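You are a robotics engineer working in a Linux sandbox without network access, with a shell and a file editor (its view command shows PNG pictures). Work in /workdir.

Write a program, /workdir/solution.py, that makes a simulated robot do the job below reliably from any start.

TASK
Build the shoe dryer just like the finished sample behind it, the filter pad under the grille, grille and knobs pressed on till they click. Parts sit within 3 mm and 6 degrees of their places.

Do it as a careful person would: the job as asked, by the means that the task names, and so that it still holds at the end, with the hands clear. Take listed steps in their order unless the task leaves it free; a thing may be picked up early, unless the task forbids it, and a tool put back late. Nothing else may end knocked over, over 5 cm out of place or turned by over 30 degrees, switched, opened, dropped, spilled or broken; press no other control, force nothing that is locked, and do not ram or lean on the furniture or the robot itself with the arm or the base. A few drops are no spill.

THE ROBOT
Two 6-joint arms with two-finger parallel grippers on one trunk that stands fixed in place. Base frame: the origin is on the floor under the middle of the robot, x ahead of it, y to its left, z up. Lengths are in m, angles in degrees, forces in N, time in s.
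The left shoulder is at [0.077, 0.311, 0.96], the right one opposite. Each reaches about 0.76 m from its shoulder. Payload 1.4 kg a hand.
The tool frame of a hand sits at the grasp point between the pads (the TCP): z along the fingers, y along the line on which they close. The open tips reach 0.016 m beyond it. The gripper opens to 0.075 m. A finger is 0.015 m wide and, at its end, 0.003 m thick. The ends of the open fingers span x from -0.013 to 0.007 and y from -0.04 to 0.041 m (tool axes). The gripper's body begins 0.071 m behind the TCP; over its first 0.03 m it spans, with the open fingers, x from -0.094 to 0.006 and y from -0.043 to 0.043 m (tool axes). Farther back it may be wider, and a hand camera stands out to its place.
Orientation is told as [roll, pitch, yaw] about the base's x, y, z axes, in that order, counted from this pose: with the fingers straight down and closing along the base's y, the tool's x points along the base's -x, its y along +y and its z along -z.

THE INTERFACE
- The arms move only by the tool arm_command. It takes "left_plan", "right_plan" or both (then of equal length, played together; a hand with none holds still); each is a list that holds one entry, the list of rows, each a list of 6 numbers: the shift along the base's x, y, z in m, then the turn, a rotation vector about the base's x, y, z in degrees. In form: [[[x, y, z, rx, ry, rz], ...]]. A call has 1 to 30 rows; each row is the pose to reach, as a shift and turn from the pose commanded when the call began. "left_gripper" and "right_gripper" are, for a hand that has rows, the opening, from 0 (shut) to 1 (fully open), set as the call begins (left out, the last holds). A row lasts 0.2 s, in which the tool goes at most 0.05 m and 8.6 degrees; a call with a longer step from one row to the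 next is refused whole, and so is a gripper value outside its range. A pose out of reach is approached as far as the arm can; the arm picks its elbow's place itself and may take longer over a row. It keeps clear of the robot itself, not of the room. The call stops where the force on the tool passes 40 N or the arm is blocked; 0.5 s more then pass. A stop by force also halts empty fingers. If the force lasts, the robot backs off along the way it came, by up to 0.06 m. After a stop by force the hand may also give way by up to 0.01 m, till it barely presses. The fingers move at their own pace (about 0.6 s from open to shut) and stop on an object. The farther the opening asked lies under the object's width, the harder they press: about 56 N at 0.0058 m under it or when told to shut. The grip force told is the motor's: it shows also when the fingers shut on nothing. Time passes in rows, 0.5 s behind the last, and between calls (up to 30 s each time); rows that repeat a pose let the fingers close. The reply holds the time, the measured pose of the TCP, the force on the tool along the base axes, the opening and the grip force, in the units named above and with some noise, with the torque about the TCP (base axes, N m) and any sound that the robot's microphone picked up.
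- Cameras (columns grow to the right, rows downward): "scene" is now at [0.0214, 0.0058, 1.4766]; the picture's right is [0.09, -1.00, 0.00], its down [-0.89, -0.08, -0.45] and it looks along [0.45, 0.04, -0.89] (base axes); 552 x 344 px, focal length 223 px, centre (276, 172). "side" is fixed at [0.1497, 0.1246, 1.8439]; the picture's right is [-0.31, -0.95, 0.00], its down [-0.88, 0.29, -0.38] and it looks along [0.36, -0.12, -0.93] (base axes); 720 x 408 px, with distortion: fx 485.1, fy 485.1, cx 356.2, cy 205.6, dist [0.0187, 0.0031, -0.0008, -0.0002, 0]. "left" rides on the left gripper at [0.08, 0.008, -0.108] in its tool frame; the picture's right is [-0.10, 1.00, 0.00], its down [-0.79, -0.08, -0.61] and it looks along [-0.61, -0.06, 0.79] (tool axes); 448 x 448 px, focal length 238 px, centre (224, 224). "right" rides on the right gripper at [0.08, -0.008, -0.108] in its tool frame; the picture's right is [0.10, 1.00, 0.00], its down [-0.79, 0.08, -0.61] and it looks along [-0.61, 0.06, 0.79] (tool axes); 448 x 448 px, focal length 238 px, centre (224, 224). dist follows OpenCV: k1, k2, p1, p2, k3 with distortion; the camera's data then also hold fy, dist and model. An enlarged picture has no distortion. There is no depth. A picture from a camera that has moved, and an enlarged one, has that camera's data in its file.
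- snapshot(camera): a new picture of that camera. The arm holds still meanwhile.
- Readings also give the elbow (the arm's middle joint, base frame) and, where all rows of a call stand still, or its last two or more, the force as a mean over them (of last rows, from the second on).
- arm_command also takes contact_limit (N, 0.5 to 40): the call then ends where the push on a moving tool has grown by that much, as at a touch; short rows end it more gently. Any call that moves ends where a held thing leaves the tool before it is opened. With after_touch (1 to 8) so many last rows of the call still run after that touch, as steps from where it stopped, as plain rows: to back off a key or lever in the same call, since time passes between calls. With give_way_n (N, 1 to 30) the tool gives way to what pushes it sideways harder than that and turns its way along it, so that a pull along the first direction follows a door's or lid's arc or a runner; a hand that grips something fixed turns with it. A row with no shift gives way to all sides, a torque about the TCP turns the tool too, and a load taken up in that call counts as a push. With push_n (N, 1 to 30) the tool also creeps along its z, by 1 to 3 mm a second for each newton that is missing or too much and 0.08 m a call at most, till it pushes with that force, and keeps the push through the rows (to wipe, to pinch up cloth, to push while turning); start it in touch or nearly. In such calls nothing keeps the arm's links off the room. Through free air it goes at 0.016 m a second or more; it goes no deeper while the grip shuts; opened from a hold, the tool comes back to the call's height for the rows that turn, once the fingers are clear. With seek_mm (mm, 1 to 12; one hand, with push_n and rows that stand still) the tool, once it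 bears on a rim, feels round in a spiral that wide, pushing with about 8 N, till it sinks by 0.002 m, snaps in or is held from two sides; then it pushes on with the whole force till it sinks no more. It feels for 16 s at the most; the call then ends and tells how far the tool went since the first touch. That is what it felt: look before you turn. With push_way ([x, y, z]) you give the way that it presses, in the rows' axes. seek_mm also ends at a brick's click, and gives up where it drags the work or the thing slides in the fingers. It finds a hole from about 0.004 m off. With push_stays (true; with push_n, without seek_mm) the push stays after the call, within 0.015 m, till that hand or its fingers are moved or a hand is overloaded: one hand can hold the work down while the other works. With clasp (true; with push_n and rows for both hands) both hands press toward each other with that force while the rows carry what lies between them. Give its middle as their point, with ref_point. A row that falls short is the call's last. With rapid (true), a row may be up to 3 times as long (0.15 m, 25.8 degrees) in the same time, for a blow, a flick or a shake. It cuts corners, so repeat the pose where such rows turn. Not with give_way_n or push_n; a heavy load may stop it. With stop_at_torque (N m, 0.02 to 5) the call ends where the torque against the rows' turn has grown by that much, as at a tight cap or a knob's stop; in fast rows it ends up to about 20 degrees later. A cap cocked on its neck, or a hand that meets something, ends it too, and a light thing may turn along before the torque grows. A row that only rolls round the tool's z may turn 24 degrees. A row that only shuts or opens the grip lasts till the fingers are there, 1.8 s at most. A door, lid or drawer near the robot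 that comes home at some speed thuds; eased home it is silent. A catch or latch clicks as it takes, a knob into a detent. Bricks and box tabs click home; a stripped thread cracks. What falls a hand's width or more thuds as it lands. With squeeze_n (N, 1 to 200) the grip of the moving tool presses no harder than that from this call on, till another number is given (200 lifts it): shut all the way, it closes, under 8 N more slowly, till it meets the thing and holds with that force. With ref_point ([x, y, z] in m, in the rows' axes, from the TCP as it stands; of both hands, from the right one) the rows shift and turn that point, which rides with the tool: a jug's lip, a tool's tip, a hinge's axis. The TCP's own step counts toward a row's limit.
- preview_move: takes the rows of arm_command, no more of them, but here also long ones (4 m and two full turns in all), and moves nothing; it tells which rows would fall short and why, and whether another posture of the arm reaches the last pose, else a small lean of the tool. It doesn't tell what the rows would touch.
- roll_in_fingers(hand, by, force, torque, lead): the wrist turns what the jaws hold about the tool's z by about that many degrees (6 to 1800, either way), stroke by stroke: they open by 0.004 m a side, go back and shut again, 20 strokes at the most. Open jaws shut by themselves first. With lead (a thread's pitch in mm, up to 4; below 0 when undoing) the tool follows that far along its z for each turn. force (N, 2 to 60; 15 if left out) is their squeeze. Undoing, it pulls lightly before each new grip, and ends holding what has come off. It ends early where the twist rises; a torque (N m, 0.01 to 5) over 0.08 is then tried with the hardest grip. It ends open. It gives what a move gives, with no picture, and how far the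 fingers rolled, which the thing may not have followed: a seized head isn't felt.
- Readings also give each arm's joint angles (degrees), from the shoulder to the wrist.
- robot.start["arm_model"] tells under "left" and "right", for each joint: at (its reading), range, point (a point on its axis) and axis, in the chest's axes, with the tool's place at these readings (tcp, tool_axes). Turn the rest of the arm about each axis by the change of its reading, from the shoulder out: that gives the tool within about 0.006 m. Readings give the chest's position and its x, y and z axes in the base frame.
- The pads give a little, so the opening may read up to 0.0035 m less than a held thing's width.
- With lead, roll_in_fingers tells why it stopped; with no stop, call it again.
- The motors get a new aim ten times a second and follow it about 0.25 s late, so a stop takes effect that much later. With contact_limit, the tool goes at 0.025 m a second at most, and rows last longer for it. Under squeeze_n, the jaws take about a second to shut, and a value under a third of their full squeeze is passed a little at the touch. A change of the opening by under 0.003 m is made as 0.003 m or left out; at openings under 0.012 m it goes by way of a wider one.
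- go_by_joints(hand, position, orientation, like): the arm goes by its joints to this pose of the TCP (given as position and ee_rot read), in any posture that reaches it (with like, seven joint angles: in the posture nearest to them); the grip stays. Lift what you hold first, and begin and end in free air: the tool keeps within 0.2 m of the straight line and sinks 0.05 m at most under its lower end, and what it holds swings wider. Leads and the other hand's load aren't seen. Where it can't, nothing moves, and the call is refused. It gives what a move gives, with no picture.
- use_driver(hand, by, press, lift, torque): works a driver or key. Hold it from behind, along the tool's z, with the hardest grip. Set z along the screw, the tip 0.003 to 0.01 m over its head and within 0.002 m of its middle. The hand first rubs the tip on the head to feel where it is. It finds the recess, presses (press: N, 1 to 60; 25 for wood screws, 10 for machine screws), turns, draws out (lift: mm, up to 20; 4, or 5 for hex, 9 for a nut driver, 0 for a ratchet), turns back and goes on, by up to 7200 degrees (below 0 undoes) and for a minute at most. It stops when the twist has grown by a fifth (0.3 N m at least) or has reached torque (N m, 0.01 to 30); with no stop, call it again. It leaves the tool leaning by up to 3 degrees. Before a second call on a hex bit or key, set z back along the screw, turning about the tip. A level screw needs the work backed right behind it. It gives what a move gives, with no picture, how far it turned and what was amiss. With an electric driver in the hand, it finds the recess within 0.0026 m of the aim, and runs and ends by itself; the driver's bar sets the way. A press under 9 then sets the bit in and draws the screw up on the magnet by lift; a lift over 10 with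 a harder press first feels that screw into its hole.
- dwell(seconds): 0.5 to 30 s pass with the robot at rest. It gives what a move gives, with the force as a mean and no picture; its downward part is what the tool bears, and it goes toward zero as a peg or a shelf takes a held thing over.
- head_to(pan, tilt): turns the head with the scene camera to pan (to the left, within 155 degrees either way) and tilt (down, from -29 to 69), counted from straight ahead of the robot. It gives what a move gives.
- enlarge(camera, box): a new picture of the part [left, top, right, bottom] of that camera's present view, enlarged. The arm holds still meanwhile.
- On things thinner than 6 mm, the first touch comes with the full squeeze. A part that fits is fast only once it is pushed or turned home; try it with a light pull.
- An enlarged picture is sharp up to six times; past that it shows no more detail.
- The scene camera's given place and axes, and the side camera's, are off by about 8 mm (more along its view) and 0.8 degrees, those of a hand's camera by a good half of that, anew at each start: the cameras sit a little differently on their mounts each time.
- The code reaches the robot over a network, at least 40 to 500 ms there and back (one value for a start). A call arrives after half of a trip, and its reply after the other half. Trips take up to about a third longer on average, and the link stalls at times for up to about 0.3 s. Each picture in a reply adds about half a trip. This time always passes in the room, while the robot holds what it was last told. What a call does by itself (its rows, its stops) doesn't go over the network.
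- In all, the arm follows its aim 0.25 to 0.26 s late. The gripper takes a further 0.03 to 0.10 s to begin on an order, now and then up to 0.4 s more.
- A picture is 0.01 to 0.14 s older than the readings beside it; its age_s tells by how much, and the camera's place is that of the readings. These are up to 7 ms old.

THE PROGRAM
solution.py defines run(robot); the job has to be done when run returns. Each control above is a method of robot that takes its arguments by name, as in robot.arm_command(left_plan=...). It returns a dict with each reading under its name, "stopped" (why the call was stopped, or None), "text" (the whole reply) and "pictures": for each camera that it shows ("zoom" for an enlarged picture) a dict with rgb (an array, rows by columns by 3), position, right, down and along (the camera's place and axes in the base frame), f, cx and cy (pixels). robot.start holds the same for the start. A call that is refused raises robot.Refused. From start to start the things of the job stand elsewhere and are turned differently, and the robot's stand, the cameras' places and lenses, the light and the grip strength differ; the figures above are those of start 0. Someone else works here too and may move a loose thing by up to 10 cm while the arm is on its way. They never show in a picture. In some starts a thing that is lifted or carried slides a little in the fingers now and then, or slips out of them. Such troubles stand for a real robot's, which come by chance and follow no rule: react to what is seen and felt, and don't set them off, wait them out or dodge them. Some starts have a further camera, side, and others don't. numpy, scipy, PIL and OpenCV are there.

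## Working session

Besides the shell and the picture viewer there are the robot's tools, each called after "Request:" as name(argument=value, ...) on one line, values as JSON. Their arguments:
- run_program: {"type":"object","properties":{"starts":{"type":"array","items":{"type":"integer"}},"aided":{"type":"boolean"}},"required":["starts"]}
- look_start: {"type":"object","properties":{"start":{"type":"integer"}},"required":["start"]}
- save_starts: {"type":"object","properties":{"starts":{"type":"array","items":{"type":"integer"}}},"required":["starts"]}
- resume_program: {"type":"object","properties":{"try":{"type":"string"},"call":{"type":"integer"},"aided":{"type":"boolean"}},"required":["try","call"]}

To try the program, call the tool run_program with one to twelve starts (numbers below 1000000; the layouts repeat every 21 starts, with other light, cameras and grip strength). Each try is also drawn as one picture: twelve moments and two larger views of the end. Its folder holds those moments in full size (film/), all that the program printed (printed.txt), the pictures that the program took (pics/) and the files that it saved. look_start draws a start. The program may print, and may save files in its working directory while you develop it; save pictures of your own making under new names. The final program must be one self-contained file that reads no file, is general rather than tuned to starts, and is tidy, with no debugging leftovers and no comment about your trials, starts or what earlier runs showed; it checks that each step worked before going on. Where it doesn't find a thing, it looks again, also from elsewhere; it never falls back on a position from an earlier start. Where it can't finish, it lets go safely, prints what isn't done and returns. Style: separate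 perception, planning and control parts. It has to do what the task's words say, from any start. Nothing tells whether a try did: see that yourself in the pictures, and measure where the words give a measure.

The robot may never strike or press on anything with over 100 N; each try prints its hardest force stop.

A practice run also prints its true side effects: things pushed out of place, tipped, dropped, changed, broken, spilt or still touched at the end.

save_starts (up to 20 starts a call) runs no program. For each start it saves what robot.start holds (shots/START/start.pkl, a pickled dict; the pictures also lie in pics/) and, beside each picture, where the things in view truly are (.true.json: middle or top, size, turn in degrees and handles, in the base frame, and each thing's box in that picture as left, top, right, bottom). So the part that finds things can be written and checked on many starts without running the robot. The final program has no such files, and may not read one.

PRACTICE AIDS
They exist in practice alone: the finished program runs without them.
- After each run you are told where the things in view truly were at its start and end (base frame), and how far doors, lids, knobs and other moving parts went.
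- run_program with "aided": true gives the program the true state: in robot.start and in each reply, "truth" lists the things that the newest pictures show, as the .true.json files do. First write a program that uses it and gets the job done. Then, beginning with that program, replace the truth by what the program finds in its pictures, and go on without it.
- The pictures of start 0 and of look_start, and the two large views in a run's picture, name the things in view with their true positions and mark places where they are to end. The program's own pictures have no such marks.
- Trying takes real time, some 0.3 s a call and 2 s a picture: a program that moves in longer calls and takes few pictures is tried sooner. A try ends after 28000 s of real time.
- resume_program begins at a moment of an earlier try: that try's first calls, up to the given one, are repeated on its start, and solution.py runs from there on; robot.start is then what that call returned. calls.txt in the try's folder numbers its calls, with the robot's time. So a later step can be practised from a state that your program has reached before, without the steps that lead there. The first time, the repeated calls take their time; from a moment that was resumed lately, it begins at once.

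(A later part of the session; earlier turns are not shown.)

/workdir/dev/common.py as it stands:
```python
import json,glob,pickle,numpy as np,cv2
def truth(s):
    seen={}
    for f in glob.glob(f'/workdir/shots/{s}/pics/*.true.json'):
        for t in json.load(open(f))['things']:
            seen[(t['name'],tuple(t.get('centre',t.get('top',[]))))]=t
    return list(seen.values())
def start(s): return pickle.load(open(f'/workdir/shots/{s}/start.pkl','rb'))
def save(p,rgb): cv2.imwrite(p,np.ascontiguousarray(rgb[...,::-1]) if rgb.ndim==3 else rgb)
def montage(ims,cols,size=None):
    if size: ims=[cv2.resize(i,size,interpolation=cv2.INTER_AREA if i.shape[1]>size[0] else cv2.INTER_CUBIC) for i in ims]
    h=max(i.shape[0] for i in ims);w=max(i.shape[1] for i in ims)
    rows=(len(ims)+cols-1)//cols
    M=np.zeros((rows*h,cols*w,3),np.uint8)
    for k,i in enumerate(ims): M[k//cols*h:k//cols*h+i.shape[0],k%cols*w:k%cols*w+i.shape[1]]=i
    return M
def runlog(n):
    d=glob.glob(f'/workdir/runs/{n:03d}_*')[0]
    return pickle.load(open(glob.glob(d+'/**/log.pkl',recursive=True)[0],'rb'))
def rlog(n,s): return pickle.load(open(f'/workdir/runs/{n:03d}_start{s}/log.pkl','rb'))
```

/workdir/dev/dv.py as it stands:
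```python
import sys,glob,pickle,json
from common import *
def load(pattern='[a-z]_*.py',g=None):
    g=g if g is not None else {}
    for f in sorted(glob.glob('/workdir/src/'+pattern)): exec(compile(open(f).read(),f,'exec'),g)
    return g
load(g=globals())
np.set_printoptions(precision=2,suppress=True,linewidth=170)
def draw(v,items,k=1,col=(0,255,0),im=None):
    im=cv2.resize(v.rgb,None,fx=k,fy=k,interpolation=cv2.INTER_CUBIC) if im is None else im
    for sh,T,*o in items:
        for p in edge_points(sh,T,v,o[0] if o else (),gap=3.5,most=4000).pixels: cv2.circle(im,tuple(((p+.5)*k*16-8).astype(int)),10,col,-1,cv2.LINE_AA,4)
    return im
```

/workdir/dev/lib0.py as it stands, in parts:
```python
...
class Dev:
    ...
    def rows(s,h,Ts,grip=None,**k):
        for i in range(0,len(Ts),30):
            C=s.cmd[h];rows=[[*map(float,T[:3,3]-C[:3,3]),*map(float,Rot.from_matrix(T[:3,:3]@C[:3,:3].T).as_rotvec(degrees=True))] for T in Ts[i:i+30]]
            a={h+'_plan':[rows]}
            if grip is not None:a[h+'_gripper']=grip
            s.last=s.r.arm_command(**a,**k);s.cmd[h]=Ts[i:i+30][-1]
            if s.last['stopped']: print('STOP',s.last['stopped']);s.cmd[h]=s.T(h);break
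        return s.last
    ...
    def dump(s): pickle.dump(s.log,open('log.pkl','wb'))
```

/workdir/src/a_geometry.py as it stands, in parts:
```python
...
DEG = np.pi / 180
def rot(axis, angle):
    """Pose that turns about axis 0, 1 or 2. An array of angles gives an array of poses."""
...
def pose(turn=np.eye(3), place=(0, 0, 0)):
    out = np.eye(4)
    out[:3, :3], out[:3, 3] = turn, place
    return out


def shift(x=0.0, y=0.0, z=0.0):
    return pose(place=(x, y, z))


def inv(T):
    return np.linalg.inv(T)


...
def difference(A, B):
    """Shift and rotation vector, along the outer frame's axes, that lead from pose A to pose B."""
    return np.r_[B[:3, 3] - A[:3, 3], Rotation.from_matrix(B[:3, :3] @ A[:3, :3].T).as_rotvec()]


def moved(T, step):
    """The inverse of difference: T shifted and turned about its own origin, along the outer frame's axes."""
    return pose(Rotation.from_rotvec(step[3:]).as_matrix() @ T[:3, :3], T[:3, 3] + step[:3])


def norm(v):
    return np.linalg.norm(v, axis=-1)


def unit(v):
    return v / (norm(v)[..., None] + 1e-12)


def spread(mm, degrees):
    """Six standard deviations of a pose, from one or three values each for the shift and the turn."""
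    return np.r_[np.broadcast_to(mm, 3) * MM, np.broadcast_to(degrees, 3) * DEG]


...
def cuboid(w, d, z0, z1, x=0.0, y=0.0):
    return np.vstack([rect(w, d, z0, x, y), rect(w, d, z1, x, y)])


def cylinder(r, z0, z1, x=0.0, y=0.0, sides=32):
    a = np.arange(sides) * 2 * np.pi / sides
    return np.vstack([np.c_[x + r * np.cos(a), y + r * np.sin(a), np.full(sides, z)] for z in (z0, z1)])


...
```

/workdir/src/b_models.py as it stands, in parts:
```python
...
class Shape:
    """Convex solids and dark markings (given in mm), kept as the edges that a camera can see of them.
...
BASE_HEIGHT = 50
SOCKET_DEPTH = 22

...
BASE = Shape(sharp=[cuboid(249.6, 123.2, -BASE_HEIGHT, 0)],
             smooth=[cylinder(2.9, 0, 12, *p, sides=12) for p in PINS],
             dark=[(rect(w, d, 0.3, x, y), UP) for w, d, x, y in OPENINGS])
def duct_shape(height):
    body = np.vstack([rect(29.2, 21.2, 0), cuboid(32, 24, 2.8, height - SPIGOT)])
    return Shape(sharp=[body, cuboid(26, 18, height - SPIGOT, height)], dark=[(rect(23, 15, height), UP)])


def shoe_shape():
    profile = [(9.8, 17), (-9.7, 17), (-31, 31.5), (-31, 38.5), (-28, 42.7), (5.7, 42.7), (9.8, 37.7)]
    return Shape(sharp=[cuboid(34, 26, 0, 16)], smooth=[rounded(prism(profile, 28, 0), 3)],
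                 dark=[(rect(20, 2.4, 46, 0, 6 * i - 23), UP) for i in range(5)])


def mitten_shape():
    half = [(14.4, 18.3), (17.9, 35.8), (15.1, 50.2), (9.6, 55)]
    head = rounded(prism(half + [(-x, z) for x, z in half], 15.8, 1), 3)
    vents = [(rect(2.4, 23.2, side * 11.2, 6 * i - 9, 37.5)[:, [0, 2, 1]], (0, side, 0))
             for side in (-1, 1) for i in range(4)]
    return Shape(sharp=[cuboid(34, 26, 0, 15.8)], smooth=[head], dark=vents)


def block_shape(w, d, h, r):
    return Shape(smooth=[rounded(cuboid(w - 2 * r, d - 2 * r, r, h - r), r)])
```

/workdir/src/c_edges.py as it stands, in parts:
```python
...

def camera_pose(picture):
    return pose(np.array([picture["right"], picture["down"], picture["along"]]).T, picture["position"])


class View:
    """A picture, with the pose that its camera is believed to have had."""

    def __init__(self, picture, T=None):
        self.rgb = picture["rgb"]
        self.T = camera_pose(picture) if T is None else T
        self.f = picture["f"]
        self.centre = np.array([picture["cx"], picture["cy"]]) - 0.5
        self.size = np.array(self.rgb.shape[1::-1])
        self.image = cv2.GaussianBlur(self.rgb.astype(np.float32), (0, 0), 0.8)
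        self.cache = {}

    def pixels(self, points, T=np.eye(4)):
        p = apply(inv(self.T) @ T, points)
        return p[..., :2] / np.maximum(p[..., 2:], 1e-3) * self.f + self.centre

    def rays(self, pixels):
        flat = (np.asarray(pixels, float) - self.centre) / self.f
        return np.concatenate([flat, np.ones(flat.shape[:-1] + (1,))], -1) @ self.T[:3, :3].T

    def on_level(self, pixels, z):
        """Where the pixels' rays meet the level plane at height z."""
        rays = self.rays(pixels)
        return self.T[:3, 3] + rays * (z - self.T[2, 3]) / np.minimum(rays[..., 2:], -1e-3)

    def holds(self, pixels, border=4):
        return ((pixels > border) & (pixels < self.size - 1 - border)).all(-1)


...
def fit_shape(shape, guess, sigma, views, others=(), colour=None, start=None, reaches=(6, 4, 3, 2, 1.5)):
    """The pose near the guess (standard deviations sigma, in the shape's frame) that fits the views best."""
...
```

Request:
run_program(starts=[24,1,12,13,15,16,18], aided=true)

```text
start 24: the program ran to its end; ended at 16 s after 14 calls; force stops 0; side effects: none; picture: runs/015_start24/film.png
truly, at the start (base frame, m): long duct middle [0.352, 0.632, 0.807], turned -75.0 degrees; long duct middle [0.431, 0.295, 0.807], turned 52.0 degrees; short duct middle [0.307, 0.584, 0.787], turned -113.0 degrees; short duct middle [0.579, 0.231, 0.787], turned -157.0 degrees; shoe nozzle middle [0.603, 0.516, 0.763], turned -144.0 degrees; shoe nozzle middle [0.189, 0.635, 0.763], turned -51.0 degrees; mitten nozzle middle [0.528, 0.506, 0.769], turned 113.0 degrees; mitten nozzle middle [0.655, 0.237, 0.769], turned -39.0 degrees; filter pad middle [0.485, 0.238, 0.749], turned 161.0 degrees; cedar block middle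 [0.75, 0.187, 0.762], turned -84.0 degrees; filter grille middle [0.33, 0.353, 0.746], turned -175.0 degrees; heat knob middle [0.129, 0.666, 0.749], turned -23.0 degrees; timer knob middle [0.555, 0.044, 0.749], turned 83.0 degrees; dryer base middle [0.417, 0.46, 0.771], turned -45.0 degrees
truly, at the end (base frame, m): long duct middle [0.352, 0.632, 0.807], turned -75.0 degrees; long duct middle [0.431, 0.295, 0.807], turned 52.0 degrees; short duct middle [0.307, 0.584, 0.787], turned -113.0 degrees; short duct middle [0.579, 0.231, 0.787], turned -157.0 degrees; shoe nozzle middle [0.603, 0.516, 0.763], turned -144.0 degrees; shoe nozzle middle [0.189, 0.635, 0.763], turned -51.0 degrees; mitten nozzle middle [0.528, 0.506, 0.769], turned 113.0 degrees; mitten nozzle middle [0.655, 0.237, 0.769], turned -39.0 degrees; filter pad middle [0.485, 0.238, 0.749], turned 161.0 degrees; cedar block middle [0.75, 0.187, 0.762], turned -84.0 degrees; filter grille middle [0.33, 0.353, 0.746], turned -175.0 degrees; heat knob middle [0.129, 0.666, 0.749], turned -23.0 degrees; timer knob middle [0.555, 0.044, 0.749], turned 83.0 degrees
STOP stopped in row 30 (right hand): the arm was blocked (forearm on something outside); the commanded pose is now the measured one

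start 1: the program ran to its end; ended at 17 s after 14 calls; force stops 0; side effects: none; picture: runs/015_start1/film.png
truly, at the start (base frame, m): long duct middle [0.731, -0.032, 0.807], turned 176.0 degrees; long duct middle [0.5, -0.426, 0.807], turned 123.0 degrees; short duct middle [0.516, 0.075, 0.787], turned 144.0 degrees; short duct middle [0.575, -0.4, 0.787], turned -18.0 degrees; shoe nozzle middle [0.4, -0.144, 0.763], turned 53.0 degrees; shoe nozzle middle [0.628, 0.01, 0.763], turned 89.0 degrees; mitten nozzle middle [0.532, 0.223, 0.769], turned 91.0 degrees; mitten nozzle middle [0.512, -0.517, 0.769], turned 162.0 degrees; filter pad middle [0.499, -0.353, 0.749], turned -103.0 degrees; cedar block middle [0.441, -0.204, 0.762], turned -100.0 degrees; filter grille middle [0.424, -0.032, 0.746], turned -158.0 degrees; heat knob middle [0.47, 0.166, 0.749], turned -86.0 degrees; timer knob middle [0.428, -0.33, 0.749], turned 34.0 degrees; dryer base middle [0.57, -0.17, 0.771], turned -90.0 degrees; folded football shirt middle [0.525, 0.707, 0.791], turned -90.0 degrees; folded football shirt middle [0.52, 0.708, 0.771], turned -89.0 degrees
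truly, at the end (base frame, m): long duct middle [0.731, -0.032, 0.807], turned 176.0 degrees; long duct middle [0.5, -0.426, 0.807], turned 123.0 degrees; short duct middle [0.516, 0.075, 0.787], turned 144.0 degrees; short duct middle [0.575, -0.4, 0.787], turned -18.0 degrees; shoe nozzle middle [0.4, -0.144, 0.763], turned 53.0 degrees; shoe nozzle middle [0.628, 0.01, 0.763], turned 89.0 degrees; mitten nozzle middle [0.532, 0.223, 0.769], turned 91.0 degrees; mitten nozzle middle [0.512, -0.517, 0.769], turned 162.0 degrees; filter pad middle [0.499, -0.353, 0.749], turned -103.0 degrees; cedar block middle [0.441, -0.204, 0.762], turned -100.0 degrees; filter grille middle [0.424, -0.032, 0.746], turned -158.0 degrees; heat knob middle [0.47, 0.166, 0.749], turned -86.0 degrees; timer knob middle [0.428, -0.33, 0.749], turned 34.0 degrees

start 12: the program ran to its end; ended at 13 s after 14 calls; force stops 0; side effects: none; picture: runs/015_start12/film.png
truly, at the start (base frame, m): long duct middle [0.468, 0.264, 0.807], turned 179.0 degrees; long duct middle [0.692, -0.334, 0.807], turned -168.0 degrees; short duct middle [0.589, 0.246, 0.787], turned -45.0 degrees; short duct middle [0.553, -0.336, 0.787], turned -11.0 degrees; shoe nozzle middle [0.419, -0.167, 0.763], turned -55.0 degrees; shoe nozzle middle [0.499, -0.021, 0.763], turned -49.0 degrees; mitten nozzle middle [0.736, 0.128, 0.769], turned -46.0 degrees; mitten nozzle middle [0.514, -0.542, 0.769], turned 108.0 degrees; filter pad middle [0.501, -0.119, 0.749], turned -67.0 degrees; cedar block middle [0.492, -0.31, 0.762], turned 98.0 degrees; filter grille middle [0.604, 0.092, 0.746], turned 97.0 degrees; heat knob middle [0.456, 0.157, 0.749], turned -67.0 degrees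; timer knob middle [0.448, -0.422, 0.749], turned -70.0 degrees; dryer base middle [0.62, -0.12, 0.771], turned -90.0 degrees
truly, at the end (base frame, m): long duct middle [0.468, 0.264, 0.807], turned 179.0 degrees; long duct middle [0.692, -0.334, 0.807], turned -168.0 degrees; short duct middle [0.589, 0.246, 0.787], turned -45.0 degrees; short duct middle [0.553, -0.336, 0.787], turned -11.0 degrees; shoe nozzle middle [0.419, -0.167, 0.763], turned -55.0 degrees; shoe nozzle middle [0.499, -0.021, 0.763], turned -49.0 degrees; mitten nozzle middle [0.736, 0.128, 0.769], turned -46.0 degrees; mitten nozzle middle [0.514, -0.542, 0.769], turned 108.0 degrees; filter pad middle [0.501, -0.119, 0.749], turned -67.0 degrees; cedar block middle [0.492, -0.31, 0.762], turned 98.0 degrees; filter grille middle [0.604, 0.092, 0.746], turned 97.0 degrees; heat knob middle [0.456, 0.157, 0.749], turned -67.0 degrees; timer knob middle [0.448, -0.422, 0.749], turned -70.0 degrees

start 13: the program ran to its end; ended at 20 s after 15 calls; force stops 0; side effects: none; picture: runs/015_start13/film.png
truly, at the start (base frame, m): long duct middle [0.529, 0.009, 0.807], turned 86.0 degrees; long duct middle [0.668, -0.505, 0.807], turned -130.0 degrees; short duct middle [0.395, -0.241, 0.787], turned 11.0 degrees; short duct middle [0.547, -0.36, 0.787], turned 87.0 degrees; shoe nozzle middle [0.396, -0.43, 0.763], turned -155.0 degrees; shoe nozzle middle [0.666, 0.034, 0.763], turned -41.0 degrees; mitten nozzle middle [0.502, 0.115, 0.769], turned 59.0 degrees; mitten nozzle middle [0.454, -0.183, 0.769], turned -21.0 degrees; filter pad middle [0.449, -0.326, 0.749], turned 37.0 degrees; cedar block middle [0.714, -0.325, 0.762], turned -85.0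 degrees; filter grille middle [0.411, -0.1, 0.746], turned 122.0 degrees; heat knob middle [0.395, 0.037, 0.749], turned -158.0 degrees; timer knob middle [0.508, -0.418, 0.749], turned -86.0 degrees; dryer base middle [0.57, -0.17, 0.771], turned -90.0 degrees
truly, at the end (base frame, m): long duct middle [0.529, 0.009, 0.807], turned 86.0 degrees; long duct middle [0.668, -0.505, 0.807], turned -130.0 degrees; short duct middle [0.395, -0.241, 0.787], turned 11.0 degrees; short duct middle [0.547, -0.36, 0.787], turned 87.0 degrees; shoe nozzle middle [0.396, -0.43, 0.763], turned -155.0 degrees; shoe nozzle middle [0.666, 0.034, 0.763], turned -41.0 degrees; mitten nozzle middle [0.502, 0.115, 0.769], turned 59.0 degrees; mitten nozzle middle [0.454, -0.183, 0.769], turned -21.0 degrees; filter pad middle [0.449, -0.326, 0.749], turned 37.0 degrees; cedar block middle [0.714, -0.325, 0.762], turned -85.0 degrees; filter grille middle [0.411, -0.1, 0.746], turned 122.0 degrees; heat knob middle [0.395, 0.037, 0.749], turned -158.0 degrees; timer knob middle [0.508, -0.418, 0.749], turned -86.0 degrees

start 15: the program ran to its end; ended at 18 s after 14 calls; force stops 0; side effects: none; picture: runs/015_start15/film.png
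truly, at the start (base frame, m): long duct middle [0.631, 0.383, 0.807], turned -52.0 degrees; long duct middle [0.561, -0.24, 0.807], turned -28.0 degrees; short duct middle [0.672, 0.113, 0.787], turned 39.0 degrees; short duct middle [0.675, -0.197, 0.787], turned -27.0 degrees; shoe nozzle middle [0.476, -0.346, 0.763], turned -78.0 degrees; shoe nozzle middle [0.492, 0.373, 0.763], turned 20.0 degrees; mitten nozzle middle [0.522, 0.152, 0.769], turned -141.0 degrees; mitten nozzle middle [0.569, -0.392, 0.769], turned 144.0 degrees; filter pad middle [0.392, -0.036, 0.749], turned -123.0 degrees; cedar block middle [0.456, -0.227, 0.762], turned -14.0 degrees; filter grille middle [0.367, 0.069, 0.746], turned -170.0 degrees; heat knob middle [0.478, 0.24, 0.749], turned 95.0 degrees; timer knob middle [0.375, -0.335, 0.749], turned 60.0 degrees
truly, at the end (base frame, m): long duct middle [0.631, 0.383, 0.807], turned -52.0 degrees; long duct middle [0.561, -0.24, 0.807], turned -28.0 degrees; short duct middle [0.672, 0.113, 0.787], turned 39.0 degrees; short duct middle [0.675, -0.197, 0.787], turned -27.0 degrees; shoe nozzle middle [0.476, -0.346, 0.763], turned -78.0 degrees; shoe nozzle middle [0.492, 0.373, 0.763], turned 20.0 degrees; mitten nozzle middle [0.522, 0.152, 0.769], turned -141.0 degrees; mitten nozzle middle [0.569, -0.392, 0.769], turned 144.0 degrees; filter pad middle [0.392, -0.036, 0.749], turned -123.0 degrees; cedar block middle [0.456, -0.227, 0.762], turned -14.0 degrees; filter grille middle [0.367, 0.069, 0.746], turned -170.0 degrees; heat knob middle [0.478, 0.24, 0.749], turned 95.0 degrees; timer knob middle [0.375, -0.335, 0.749], turned 60.0 degrees

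start 16: the program ran to its end; ended at 17 s after 14 calls; force stops 0; side effects: none; picture: runs/015_start16/film.png
truly, at the start (base frame, m): long duct middle [0.549, 0.128, 0.807], turned 30.0 degrees; long duct middle [0.639, -0.51, 0.807], turned -121.0 degrees; short duct middle [0.453, 0.276, 0.787], turned -87.0 degrees; short duct middle [0.351, -0.107, 0.787], turned 172.0 degrees; shoe nozzle middle [0.316, -0.26, 0.763], turned -123.0 degrees; shoe nozzle middle [0.595, 0.278, 0.763], turned -150.0 degrees; mitten nozzle middle [0.481, 0.187, 0.769], turned 155.0 degrees; mitten nozzle middle [0.541, -0.44, 0.769], turned 151.0 degrees; filter pad middle [0.451, -0.349, 0.749], turned 43.0 degrees; cedar block middle [0.374, -0.168, 0.762], turned -61.0 degrees; filter grille middle [0.379, 0.025, 0.746], turned 166.0 degrees; heat knob middle [0.393, 0.108, 0.749], turned 42.0 degrees; timer knob middle [0.408, -0.467, 0.749], turned 104.0 degrees; dryer base middle [0.52, -0.12, 0.771], turned -90.0 degrees; folded football shirt middle [0.475, 0.757, 0.791], turned -90.0 degrees; folded football shirt middle [0.47, 0.758, 0.771], turned -89.0 degrees
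truly, at the end (base frame, m): long duct middle [0.549, 0.128, 0.807], turned 30.0 degrees; long duct middle [0.639, -0.51, 0.807], turned -121.0 degrees; short duct middle [0.453, 0.276, 0.787], turned -87.0 degrees; short duct middle [0.351, -0.107, 0.787], turned 172.0 degrees; shoe nozzle middle [0.316, -0.26, 0.763], turned -123.0 degrees; shoe nozzle middle [0.595, 0.278, 0.763], turned -150.0 degrees; mitten nozzle middle [0.481, 0.187, 0.769], turned 155.0 degrees; mitten nozzle middle [0.541, -0.44, 0.769], turned 151.0 degrees; filter pad middle [0.451, -0.349, 0.749], turned 43.0 degrees; cedar block middle [0.374, -0.168, 0.762], turned -61.0 degrees; filter grille middle [0.379, 0.025, 0.746], turned 166.0 degrees; heat knob middle [0.393, 0.108, 0.749], turned 42.0 degrees; timer knob middle [0.408, -0.467, 0.749], turned 104.0 degrees

start 18: the program ran to its end; ended at 14 s after 14 calls; force stops 0; side effects: none; picture: runs/015_start18/film.png
truly, at the start (base frame, m): long duct middle [0.632, 0.155, 0.807], turned 64.0 degrees; long duct middle [0.601, -0.333, 0.807], turned 10.0 degrees; short duct middle [0.484, 0.102, 0.787], turned 101.0 degrees; short duct middle [0.676, -0.176, 0.787], turned 137.0 degrees; shoe nozzle middle [0.33, -0.204, 0.763], turned -125.0 degrees; shoe nozzle middle [0.558, 0.173, 0.763], turned 95.0 degrees; mitten nozzle middle [0.676, 0.217, 0.769], turned 15.0 degrees; mitten nozzle middle [0.398, -0.143, 0.769], turned 80.0 degrees; filter pad middle [0.354, -0.295, 0.749], turned -132.0 degrees; cedar block middle [0.505, -0.563, 0.762], turned 139.0 degrees; filter grille middle [0.354, 0.019, 0.746], turned 139.0 degrees; heat knob middle [0.434, 0.086, 0.749], turned 178.0 degrees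; timer knob middle [0.431, -0.389, 0.749], turned 68.0 degrees; dryer base middle [0.52, -0.12, 0.771], turned -90.0 degrees; folded football shirt middle [0.475, 0.757, 0.791], turned -90.0 degrees
truly, at the end (base frame, m): long duct middle [0.632, 0.155, 0.807], turned 64.0 degrees; long duct middle [0.601, -0.333, 0.807], turned 10.0 degrees; short duct middle [0.484, 0.102, 0.787], turned 101.0 degrees; short duct middle [0.676, -0.176, 0.787], turned 137.0 degrees; shoe nozzle middle [0.33, -0.204, 0.763], turned -125.0 degrees; shoe nozzle middle [0.558, 0.173, 0.763], turned 95.0 degrees; mitten nozzle middle [0.676, 0.217, 0.769], turned 15.0 degrees; mitten nozzle middle [0.398, -0.143, 0.769], turned 80.0 degrees; filter pad middle [0.354, -0.295, 0.749], turned -132.0 degrees; cedar block middle [0.505, -0.563, 0.762], turned 139.0 degrees; filter grille middle [0.354, 0.019, 0.746], turned 139.0 degrees; heat knob middle [0.434, 0.086, 0.749], turned 178.0 degrees; timer knob middle [0.431, -0.389, 0.749], turned 68.0 degrees
```

View /workdir/runs/015_start24/film.png

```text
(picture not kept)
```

```bash
cd /workdir/dev; python -c "
from common import *
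L=rlog(15,24);print({k:v for k,v in L[0]['read'].items() if 'right' in k})
"; cat ../runs/015_start24/calls.txt | head; ls ../runs/015_start24/film
```

```text
{'right_position': [0.0219, -0.6052, 1.0101], 'right_ee_rot': [18.8, -9.7, -109.8], 'right_ft_force': [4.1, -0.3, -2.2], 'right_ft_torque': [0.02, -0.05, 0.02], 'right_grip_width': 0.0751, 'right_grip_force': 0.1, 'right_joint angles': [-107.1, 7.1, 0.0, 91.3, 71.1, 71.7, 2.7], 'right_elbow': [0.0439, -0.3501, 1.222], "right joints allow a turn about the tool's z of": [120.0, -120.0], 'the right forearm leant on something, up to 39 N': '', 'stopped in row 30 (right hand)': 'the arm was blocked (forearm on something outside); the commanded pose is now the measured one'}
1 4.7 s arm_command
2 11.6 s arm_command
3 11.8 s snapshot
4 13.2 s head_to
5 13.5 s snapshot
6 13.8 s enlarge
7 14.1 s enlarge
8 14.4 s enlarge
9 14.7 s enlarge
10 15.0 s enlarge
00_0s.png
01_0s.png
02_12s.png
03_12s.png
04_12s.png
05_12s.png
06_12s.png
07_14s.png
08_14s.png
09_14s.png
10_16s.png
11_16s.png
```

```bash
cd /workdir; python - <<'E'
s=open('src/b_models.py').read()
s=s.replace("SOCKET_DEPTH = 22","SOCKET_DEPTH = 20")
open('src/b_models.py','w').write(s)
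s=open('src/c_edges.py').read()
old=s[s.index("def camera_pose"):s.index("    def pixels(")]
new='''def camera_pose(picture):
    return pose(np.array([picture["right"], picture["down"], picture["along"]]).T, picture["position"])


class View:
    """A picture, with the pose T that its camera is believed to have had."""

    def __init__(self, rgb, f, centre, T):
        self.rgb, self.f, self.centre, self.T = rgb, f, np.asarray(centre), T
        self.size = np.array(rgb.shape[1::-1])
        self.image = cv2.GaussianBlur(rgb.astype(np.float32), (0, 0), 0.8)
        self.cache = {}

    @classmethod
    def of(cls, picture, T):
        return cls(picture["rgb"], picture["f"], (picture["cx"] - 0.5, picture["cy"] - 0.5), T)

    def facing(self, point, radius, size):
        """The part of the view within the radius round a point, as a camera aimed at that point would see it."""
        way = point - self.T[:3, 3]
        T = moved(self.T, np.r_[0, 0, 0, turn_between(self.T[:3, 2], way)])
        f, centre = size / 2 * norm(way) / radius, np.full(2, (size - 1) / 2)
        source = intrinsics(self.f, self.centre) @ self.T[:3, :3].T @ T[:3, :3] @ inv(intrinsics(f, centre))
        image = cv2.GaussianBlur(self.rgb, (0, 0), 0.4 * self.f / f) if self.f > 1.5 * f else self.rgb
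        rgb = cv2.warpPerspective(image, source, (size, size), flags=cv2.INTER_LINEAR | cv2.WARP_INVERSE_MAP,
                                  borderMode=cv2.BORDER_REPLICATE)
        return View(rgb, f, centre, T)

'''
s=s.replace(old,new).replace("class View:",'''def intrinsics(f, centre):
    return np.array([[f, 0, centre[0]], [0, f, centre[1]], [0, 0, 1]])


class View:''',1)
open('src/c_edges.py','w').write(s)
s=open('src/a_geometry.py').read()
s=s.replace('''def spread(''','''def turn_between(a, b):
    """Rotation vector of the shortest turn that takes direction a to direction b."""
    axis = np.cross(a, b) + [1e-12, 0, 0]
    return unit(axis / norm(axis)) * np.arctan2(norm(axis), np.dot(a, b))


def spread(''')
open('src/a_geometry.py','w').write(s)
E
cat > dev/t2.py <<'E'
from dv import *
BASES={0:(.52,.03,-90),3:(.417,.46,-45),1:(.57,-.17,-90),12:(.62,-.12,-90),13:(.57,-.17,-90),16:(.52,-.12,-90),18:(.52,-.12,-90),15:(.57,-.02,-90)}
RUNS=[(14,0),(14,3),(15,24),(15,1),(15,12),(15,13),(15,15),(15,16),(15,18)]
def mosaic(L):
    p=L[6]['pic'];return View(montage([l['pic']['rgb'] for l in L[2:11]],3),p['f'],(827.5,515.5),camera_pose(p))
def tpose(t):
    c=t['centre'];return shift(c[0],c[1],.74)@rot(2,t['yaw']*DEG)@shift(0,.0105*(t['name']=='shoe nozzle'))
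SH={'long duct':duct_shape(134),'short duct':duct_shape(94),'shoe nozzle':shoe_shape(),'mitten nozzle':mitten_shape(),'filter pad':block_shape(60,32,18,2.2),'cedar block':block_shape(16,28,45,1.6),'filter grille':Shape([cuboid(72,44,0,12)]),'heat knob':Shape([cylinder(13.8,0,18)]),'timer knob':Shape([cylinder(13.8,0,18)])}
if __name__=='__main__':
    out=[];ims=[]
    for n,s in RUNS:
        L=rlog(n,s);v=mosaic(L);x,y,a=BASES[s%21];B=shift(x,y,.79)@rot(2,a*DEG)
        F=fit_shape(BASE,B,spread(20,1.5),[v],reaches=(20,14,10,6,4,3,2,1.5));v.T=B@inv(F.T)@v.T
        things=[t for t in L[1]['truth'] if t['name'] in SH];es=[]
        items=[]
        for t in things:
            G=fit_shape(SH[t['name']],tpose(t),spread([6,6,.1],[.1,.1,3]),[v],reaches=(6,4,3,2,1.5));es.append(norm(difference(tpose(t),G.T)[:3])*1000);items.append((t['name'],G.T,G.quality))
        print(s,round(F.quality,2),difference(B,F.T)/spread(1,1),np.round(es,1),np.round([i[2] for i in items],2))
        out.append((s,v.rgb,v.f,v.centre,v.T,B,items))
        ims.append(v.rgb[330:760,350:1350])
    pickle.dump(out,open('survey.pkl','wb'));save('/workdir/v/a.png',montage(ims[1:],2))
E
cd dev; python t2.py
```

```text
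0 0.88 [-8.2  13.05  4.76  0.31 -0.35 -0.16] [1.5 1.1 0.7 1.9 0.5 1.3 0.7 0.3 0.5 1.3 0.9 1.4 0.4] [0.93 0.89 0.96 0.92 0.92 0.86 0.8  0.93 0.9  1.   1.   1.   0.96]
3 0.85 [ 8.31 -0.98  9.88  0.33 -0.94  0.33] [0.3 1.3 0.2 0.7 0.9 1.  1.1 1.1 0.9 2.  1.  2.  1.5] [0.85 0.9  0.85 0.75 0.94 0.04 0.78 0.83 0.91 1.   0.98 0.12 0.96]
24 0.85 [ -4.94  -7.06 -13.79  -0.45  -0.16   0.01] [0.5 1.3 0.4 0.8 1.6 1.3 1.3 1.6 1.  2.8 0.9 1.7 1.6] [0.82 0.8  0.81 0.76 0.94 0.91 0.73 0.76 0.88 1.   0.97 0.51 1.  ]
1 0.86 [-5.87 -9.16 -0.92 -0.24 -0.21 -0.6 ] [0.7 0.7 1.  0.6 0.9 0.5 1.1 0.4 0.5 0.9 0.8 0.8 1. ] [0.84 0.83 0.91 0.93 0.85 0.95 0.88 0.58 0.93 0.95 0.82 0.95 0.96]
12 0.87 [-7.76 13.34  2.7   0.27 -0.35  0.42] [1.3 0.6 1.  0.2 1.5 0.9 0.8 1.  1.5 1.1 0.4 1.4 1. ] [0.86 0.81 0.85 0.83 0.96 0.99 0.97 0.65 0.97 0.88 1.   0.96 1.  ]
13 0.89 [-0.47 -8.11  6.61 -0.43 -0.81 -0.95] [1.1 3.4 1.3 0.4 1.9 0.8 1.3 1.  1.2 2.1 0.8 0.5 0.9] [0.86 0.9  0.89 0.89 0.93 0.96 0.88 0.64 0.98 1.   0.91 0.9  0.96]
15 0.32 [ -2.35   4.6  -10.88   0.75   1.35  -0.51] [ 6.2  8.2  3.4  9.9  4.4  6.1  1.5  6.8  4.7  7.6  3.6  3.2 10.2] [0.74 0.83 0.88 0.82 0.59 0.91 0.56 0.54 0.96 0.79 1.   0.96 0.96]
16 0.93 [-2.74 -1.82 -9.12 -0.27 -0.26 -0.49] [0.4 2.3 0.8 1.2 1.3 0.5 1.1 0.1 1.  0.7 1.1 1.2 0.9] [0.88 0.81 0.82 0.81 0.95 0.93 0.86 0.7  0.96 1.   1.   0.96 1.  ]
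18 0.91 [ 1.37  5.67  7.05  0.02 -0.79  0.2 ] [0.4 1.1 0.8 0.9 1.7 0.9 0.2 0.5 0.9 1.2 0.6 0.9 0.9] [0.95 0.92 0.86 0.87 0.99 0.87 0.85 0.9  0.95 0.89 0.95 1.   0.96]
```

View /workdir/v/a.png

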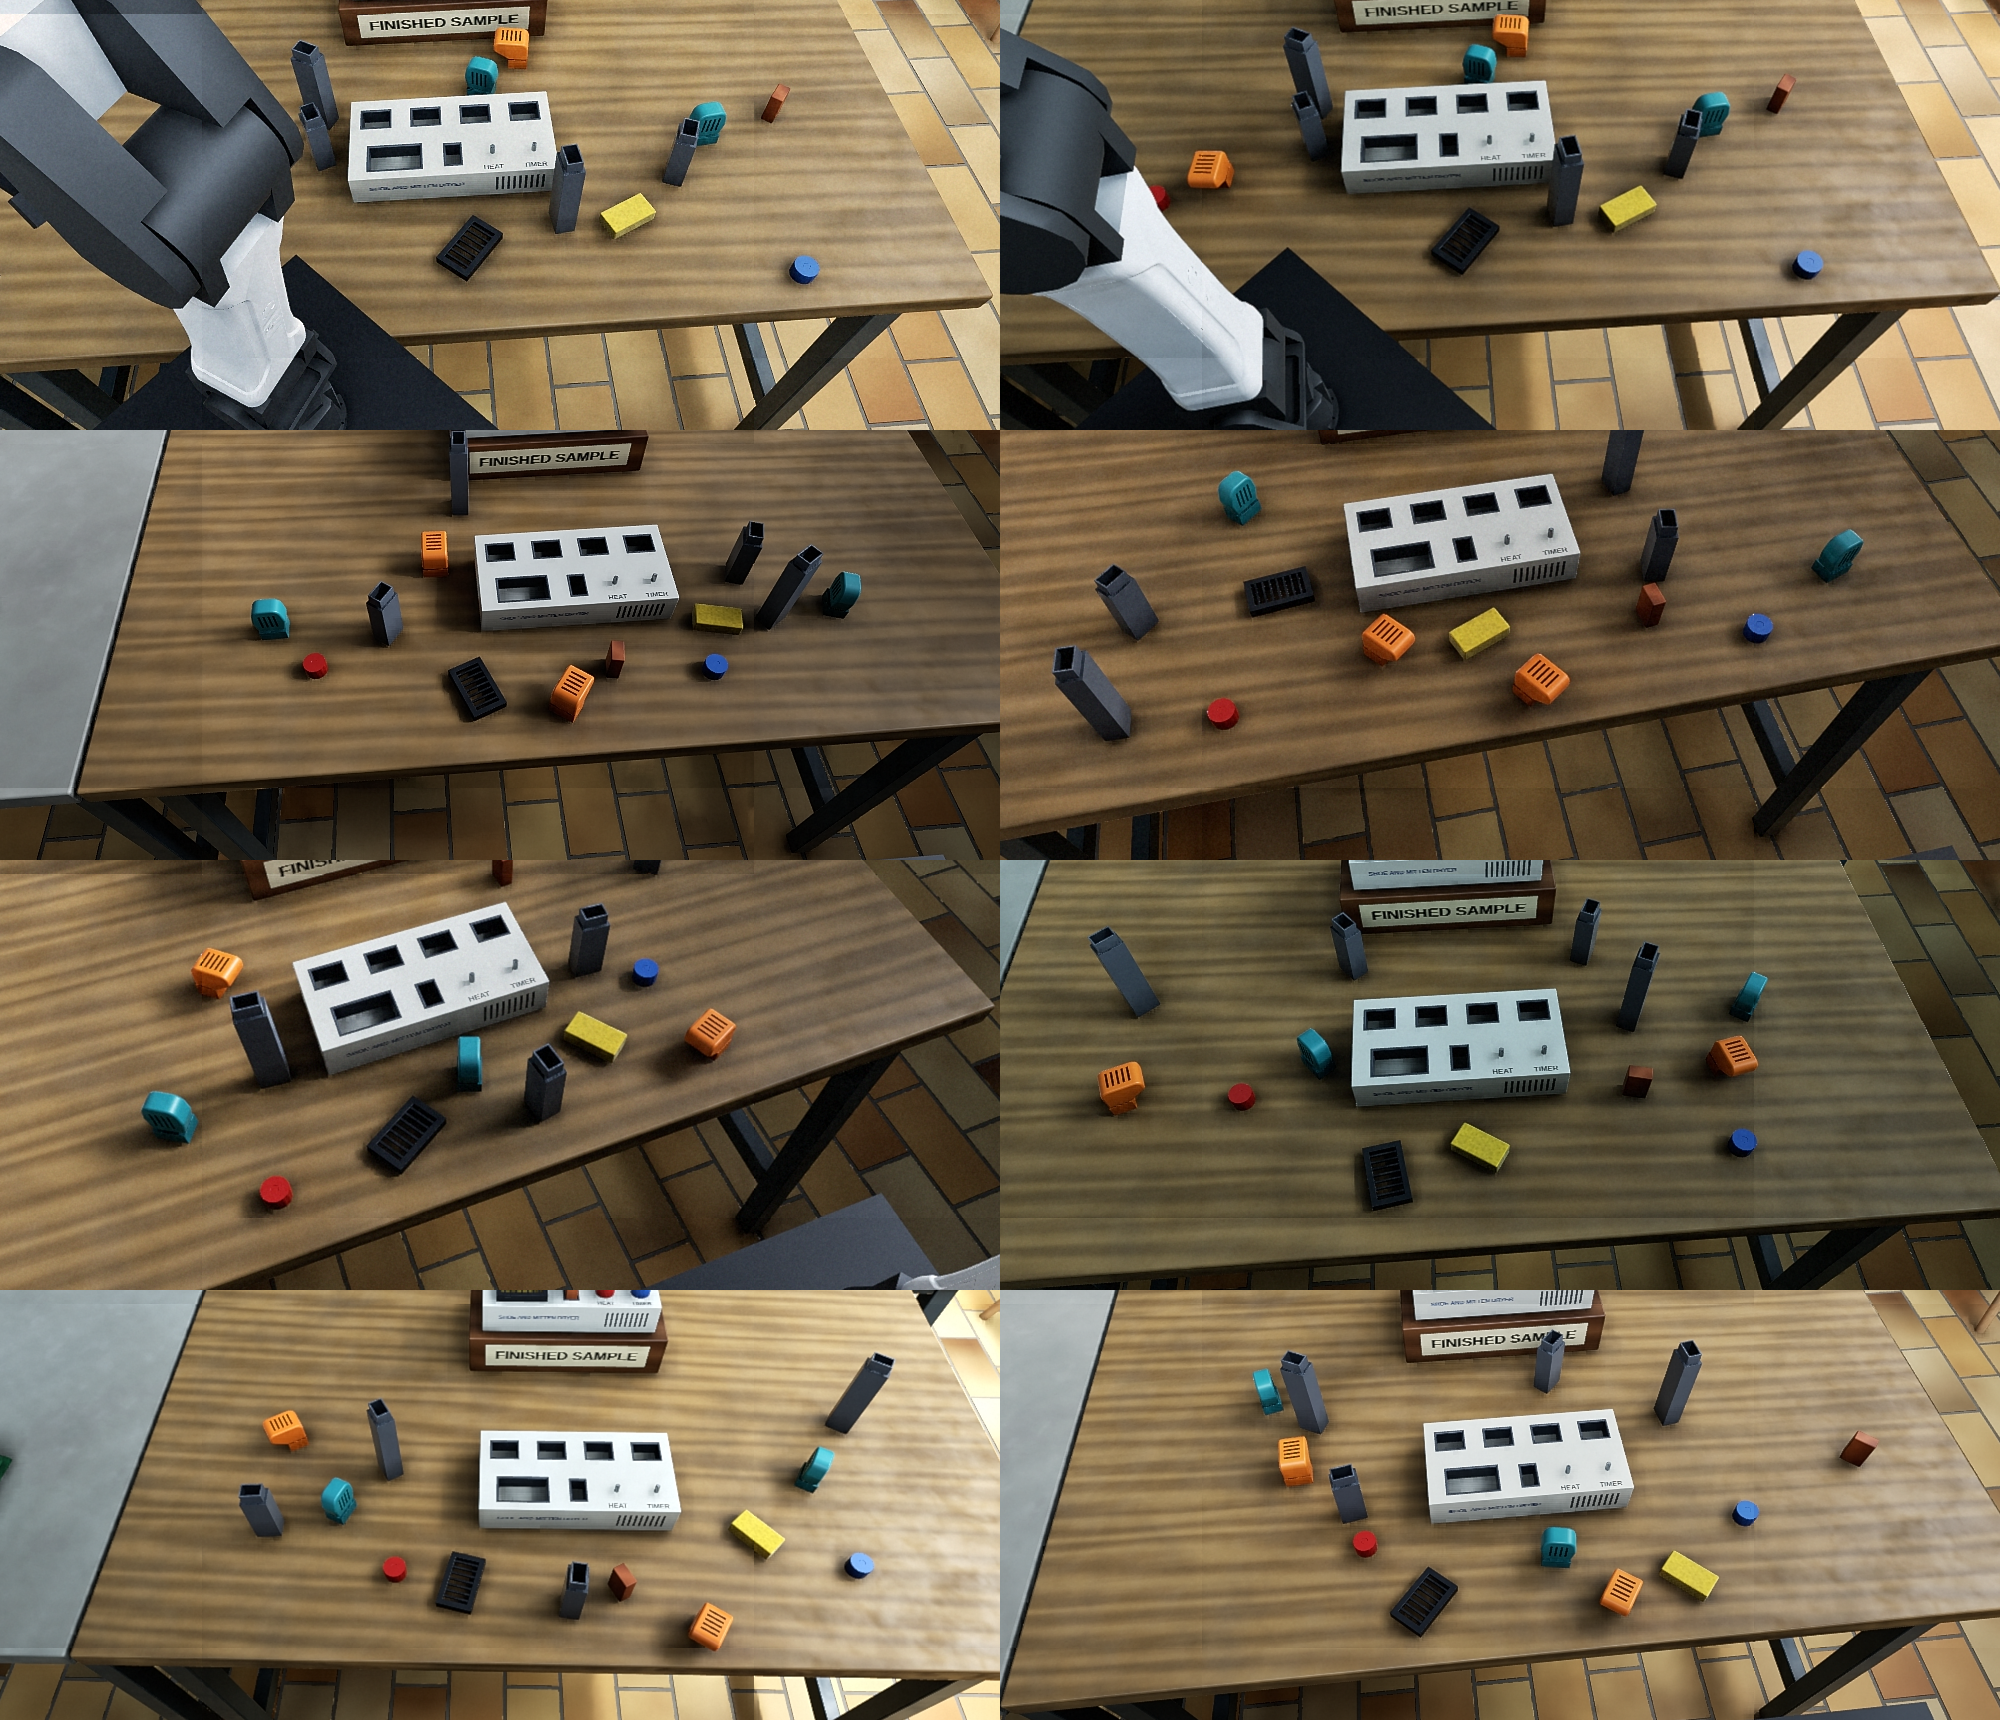

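```bash
cd /workdir/dev; sed -i 's/15:(.57,-.02,-90)/15:(.55,-.02,-90)/' t2.py; python - <<'E'
from t2 import *
L=rlog(15,15);v=mosaic(L)
for x in (.52,.545,.57):
  for y in (.03,-.02,-.07):
    B=shift(x,y,.79)@rot(2,-90*DEG);F=fit_shape(BASE,B,spread(20,1.5),[v],reaches=(20,14,10,6,4,3,2,1.5));print(x,y,round(F.quality,2),F.T[:3,3]*1000)
E
cat > t3.py <<'E'
from t2 import *
def sil(sh,T,v):
    m=np.zeros(v.rgb.shape[:2],np.uint8)
    for s in sh.solids: cv2.fillConvexPoly(m,cv2.convexHull((v.pixels(s,T)*16).astype(np.int32)),1,shift=4)
    return m
S=pickle.load(open('survey.pkl','rb'));rows={}
for s,rgb,f,c,T,B,items in S:
    if s in(15,3): continue
    v=View(rgb,f,c,T);hsv=cv2.cvtColor(v.image/255,cv2.COLOR_RGB2HSV);tot=sil(BASE,B,v);rows.setdefault('base',[]).append(hsv[cv2.erode(tot,np.ones((5,5)))>0])
    for n,P,q in items:
        m=sil(SH[n],P,v);tot|=m
        if q>.6: rows.setdefault(n.split()[1] if 'duct' in n else n,[]).append(hsv[cv2.erode(m,np.ones((5,5)))>0])
    near=cv2.dilate(tot,np.ones((25,25)))&~cv2.dilate(tot,np.ones((7,7)));rows.setdefault('table',[]).append(hsv[near>0])
for n,r in rows.items():
    print(n)
    for k in range(3):
        x=[(a[:,k]-360*(a[:,k]>300)) if k==0 else a[:,k]*100 for a in r]
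        print('   ','HSV'[k],np.percentile(np.concatenate(x),[2,10,25,50,75,90,98]).round(0),'medians',np.round([np.median(a) for a in x])[:14].astype(int))
E
python t3.py
```

```text
0.52 0.03 0.52 [530.05  40.76 766.78]
0.52 -0.02 0.87 [522.14 -14.93 778.58]
0.52 -0.07 0.55 [528.38 -77.2  770.24]
0.545 0.03 0.17 [571.7   42.18 743.51]
0.545 -0.02 0.31 [538.66 -14.92 776.43]
0.545 -0.07 0.23 [509.17 -72.38 850.91]
0.57 0.03 0.21 [556.69  20.72 794.8 ]
0.57 -0.02 0.32 [567.65 -15.4  779.12]
0.57 -0.07 0.21 [542.47 -70.16 806.27]
base
    H [ 33.  95. 167. 192. 205. 213. 223.] medians [209 184 197 169 195 191 169]
    S [ 1.  2.  3.  4.  9. 27. 57.] medians [5 5 5 2 3 4 2]
    V [ 2. 13. 31. 76. 84. 89. 98.] medians [82 75 75 71 83 94 86]
duct
    H [  2. 200. 213. 218. 223. 232. 263.] medians [219 227 218 222 212 211 212 210 222 217 218 213 223 221]
    S [ 4.  9. 16. 21. 28. 36. 63.] medians [29 12 29 20 26 21 32 13 23 20 23 19 15 20]
    V [ 1.  6. 10. 16. 27. 37. 43.] medians [37 10 32 21 16 15 19 10 16  8 28  4 16 15]
shoe nozzle
    H [15. 20. 22. 25. 29. 31. 34.] medians [27 27 26 26 22 22 23 24 23 28 29 28 29 30]
    S [54. 64. 71. 78. 88. 93. 96.] medians [68 77 85 82 79 79 81 80 75 79 68 82 70 75]
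    V [23. 39. 53. 74. 86. 92. 99.] medians [64 72 64 75 59 63 69 73 67 75 88 78 84 81]
mitten nozzle
    H [179. 186. 188. 189. 190. 192. 199.] medians [191 191 189 188 189 189 189 189 190 189 187 189 190]
    S [33. 60. 71. 77. 83. 88. 93.] medians [76 78 80 77 78 79 80 76 75 76 66 77 80]
    V [ 5. 11. 18. 32. 62. 72. 84.] medians [43 25 21 24 19 35 21 42 33 47 36 57 30]
filter pad
    H [39. 46. 49. 52. 53. 54. 55.] medians [53 53 49 50 52 55 53]
    S [57. 61. 64. 67. 72. 81. 93.] medians [64 66 76 72 68 60 64]
    V [ 9. 28. 54. 79. 82. 87. 99.] medians [80 81 46 75 79 98 85]
cedar block
    H [ 5.  9. 13. 16. 18. 19. 20.] medians [18 15 14 14 16 17 17]
    S [41. 56. 62. 85. 90. 93. 96.] medians [79 88 73 88 87 77 87]
    V [ 6. 11. 15. 25. 53. 70. 76.] medians [37 18 19 20 21 33 27]
filter grille
    H [-25.  23.  41. 216. 222. 232. 269.] medians [219 210 219 219 218 214 216]
    S [ 4. 10. 19. 29. 36. 44. 58.] medians [28 34 31 22 31 28 29]
    V [ 1.  3.  6. 10. 13. 15. 17.] medians [12  7  9  8  9 12 11]
heat knob
    H [-1. -1. -1. -0.  0.  2.  4.] medians [-1  0  0 -1  0 -1]
    S [77. 79. 80. 81. 84. 95. 98.] medians [80 83 81 82 80 81]
    V [15. 29. 57. 66. 71. 72. 73.] medians [66 60 65 70 72 71]
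timer knob
    H [213. 213. 216. 220. 222. 230. 235.] medians [217 216 220 221 220 213 214]
    S [44. 49. 63. 72. 77. 90. 95.] medians [72 53 76 70 77 46 64]
    V [ 4. 10. 28. 68. 80. 84. 99.] medians [74 81 67 66 70 98 82]
table
    H [29. 32. 33. 34. 36. 37. 39.] medians [34 36 33 33 34 36 35]
    S [27. 34. 39. 44. 47. 51. 62.] medians [41 44 45 48 44 44 42]
    V [10. 24. 34. 44. 53. 63. 77.] medians [49 40 37 38 43 55 52]
```

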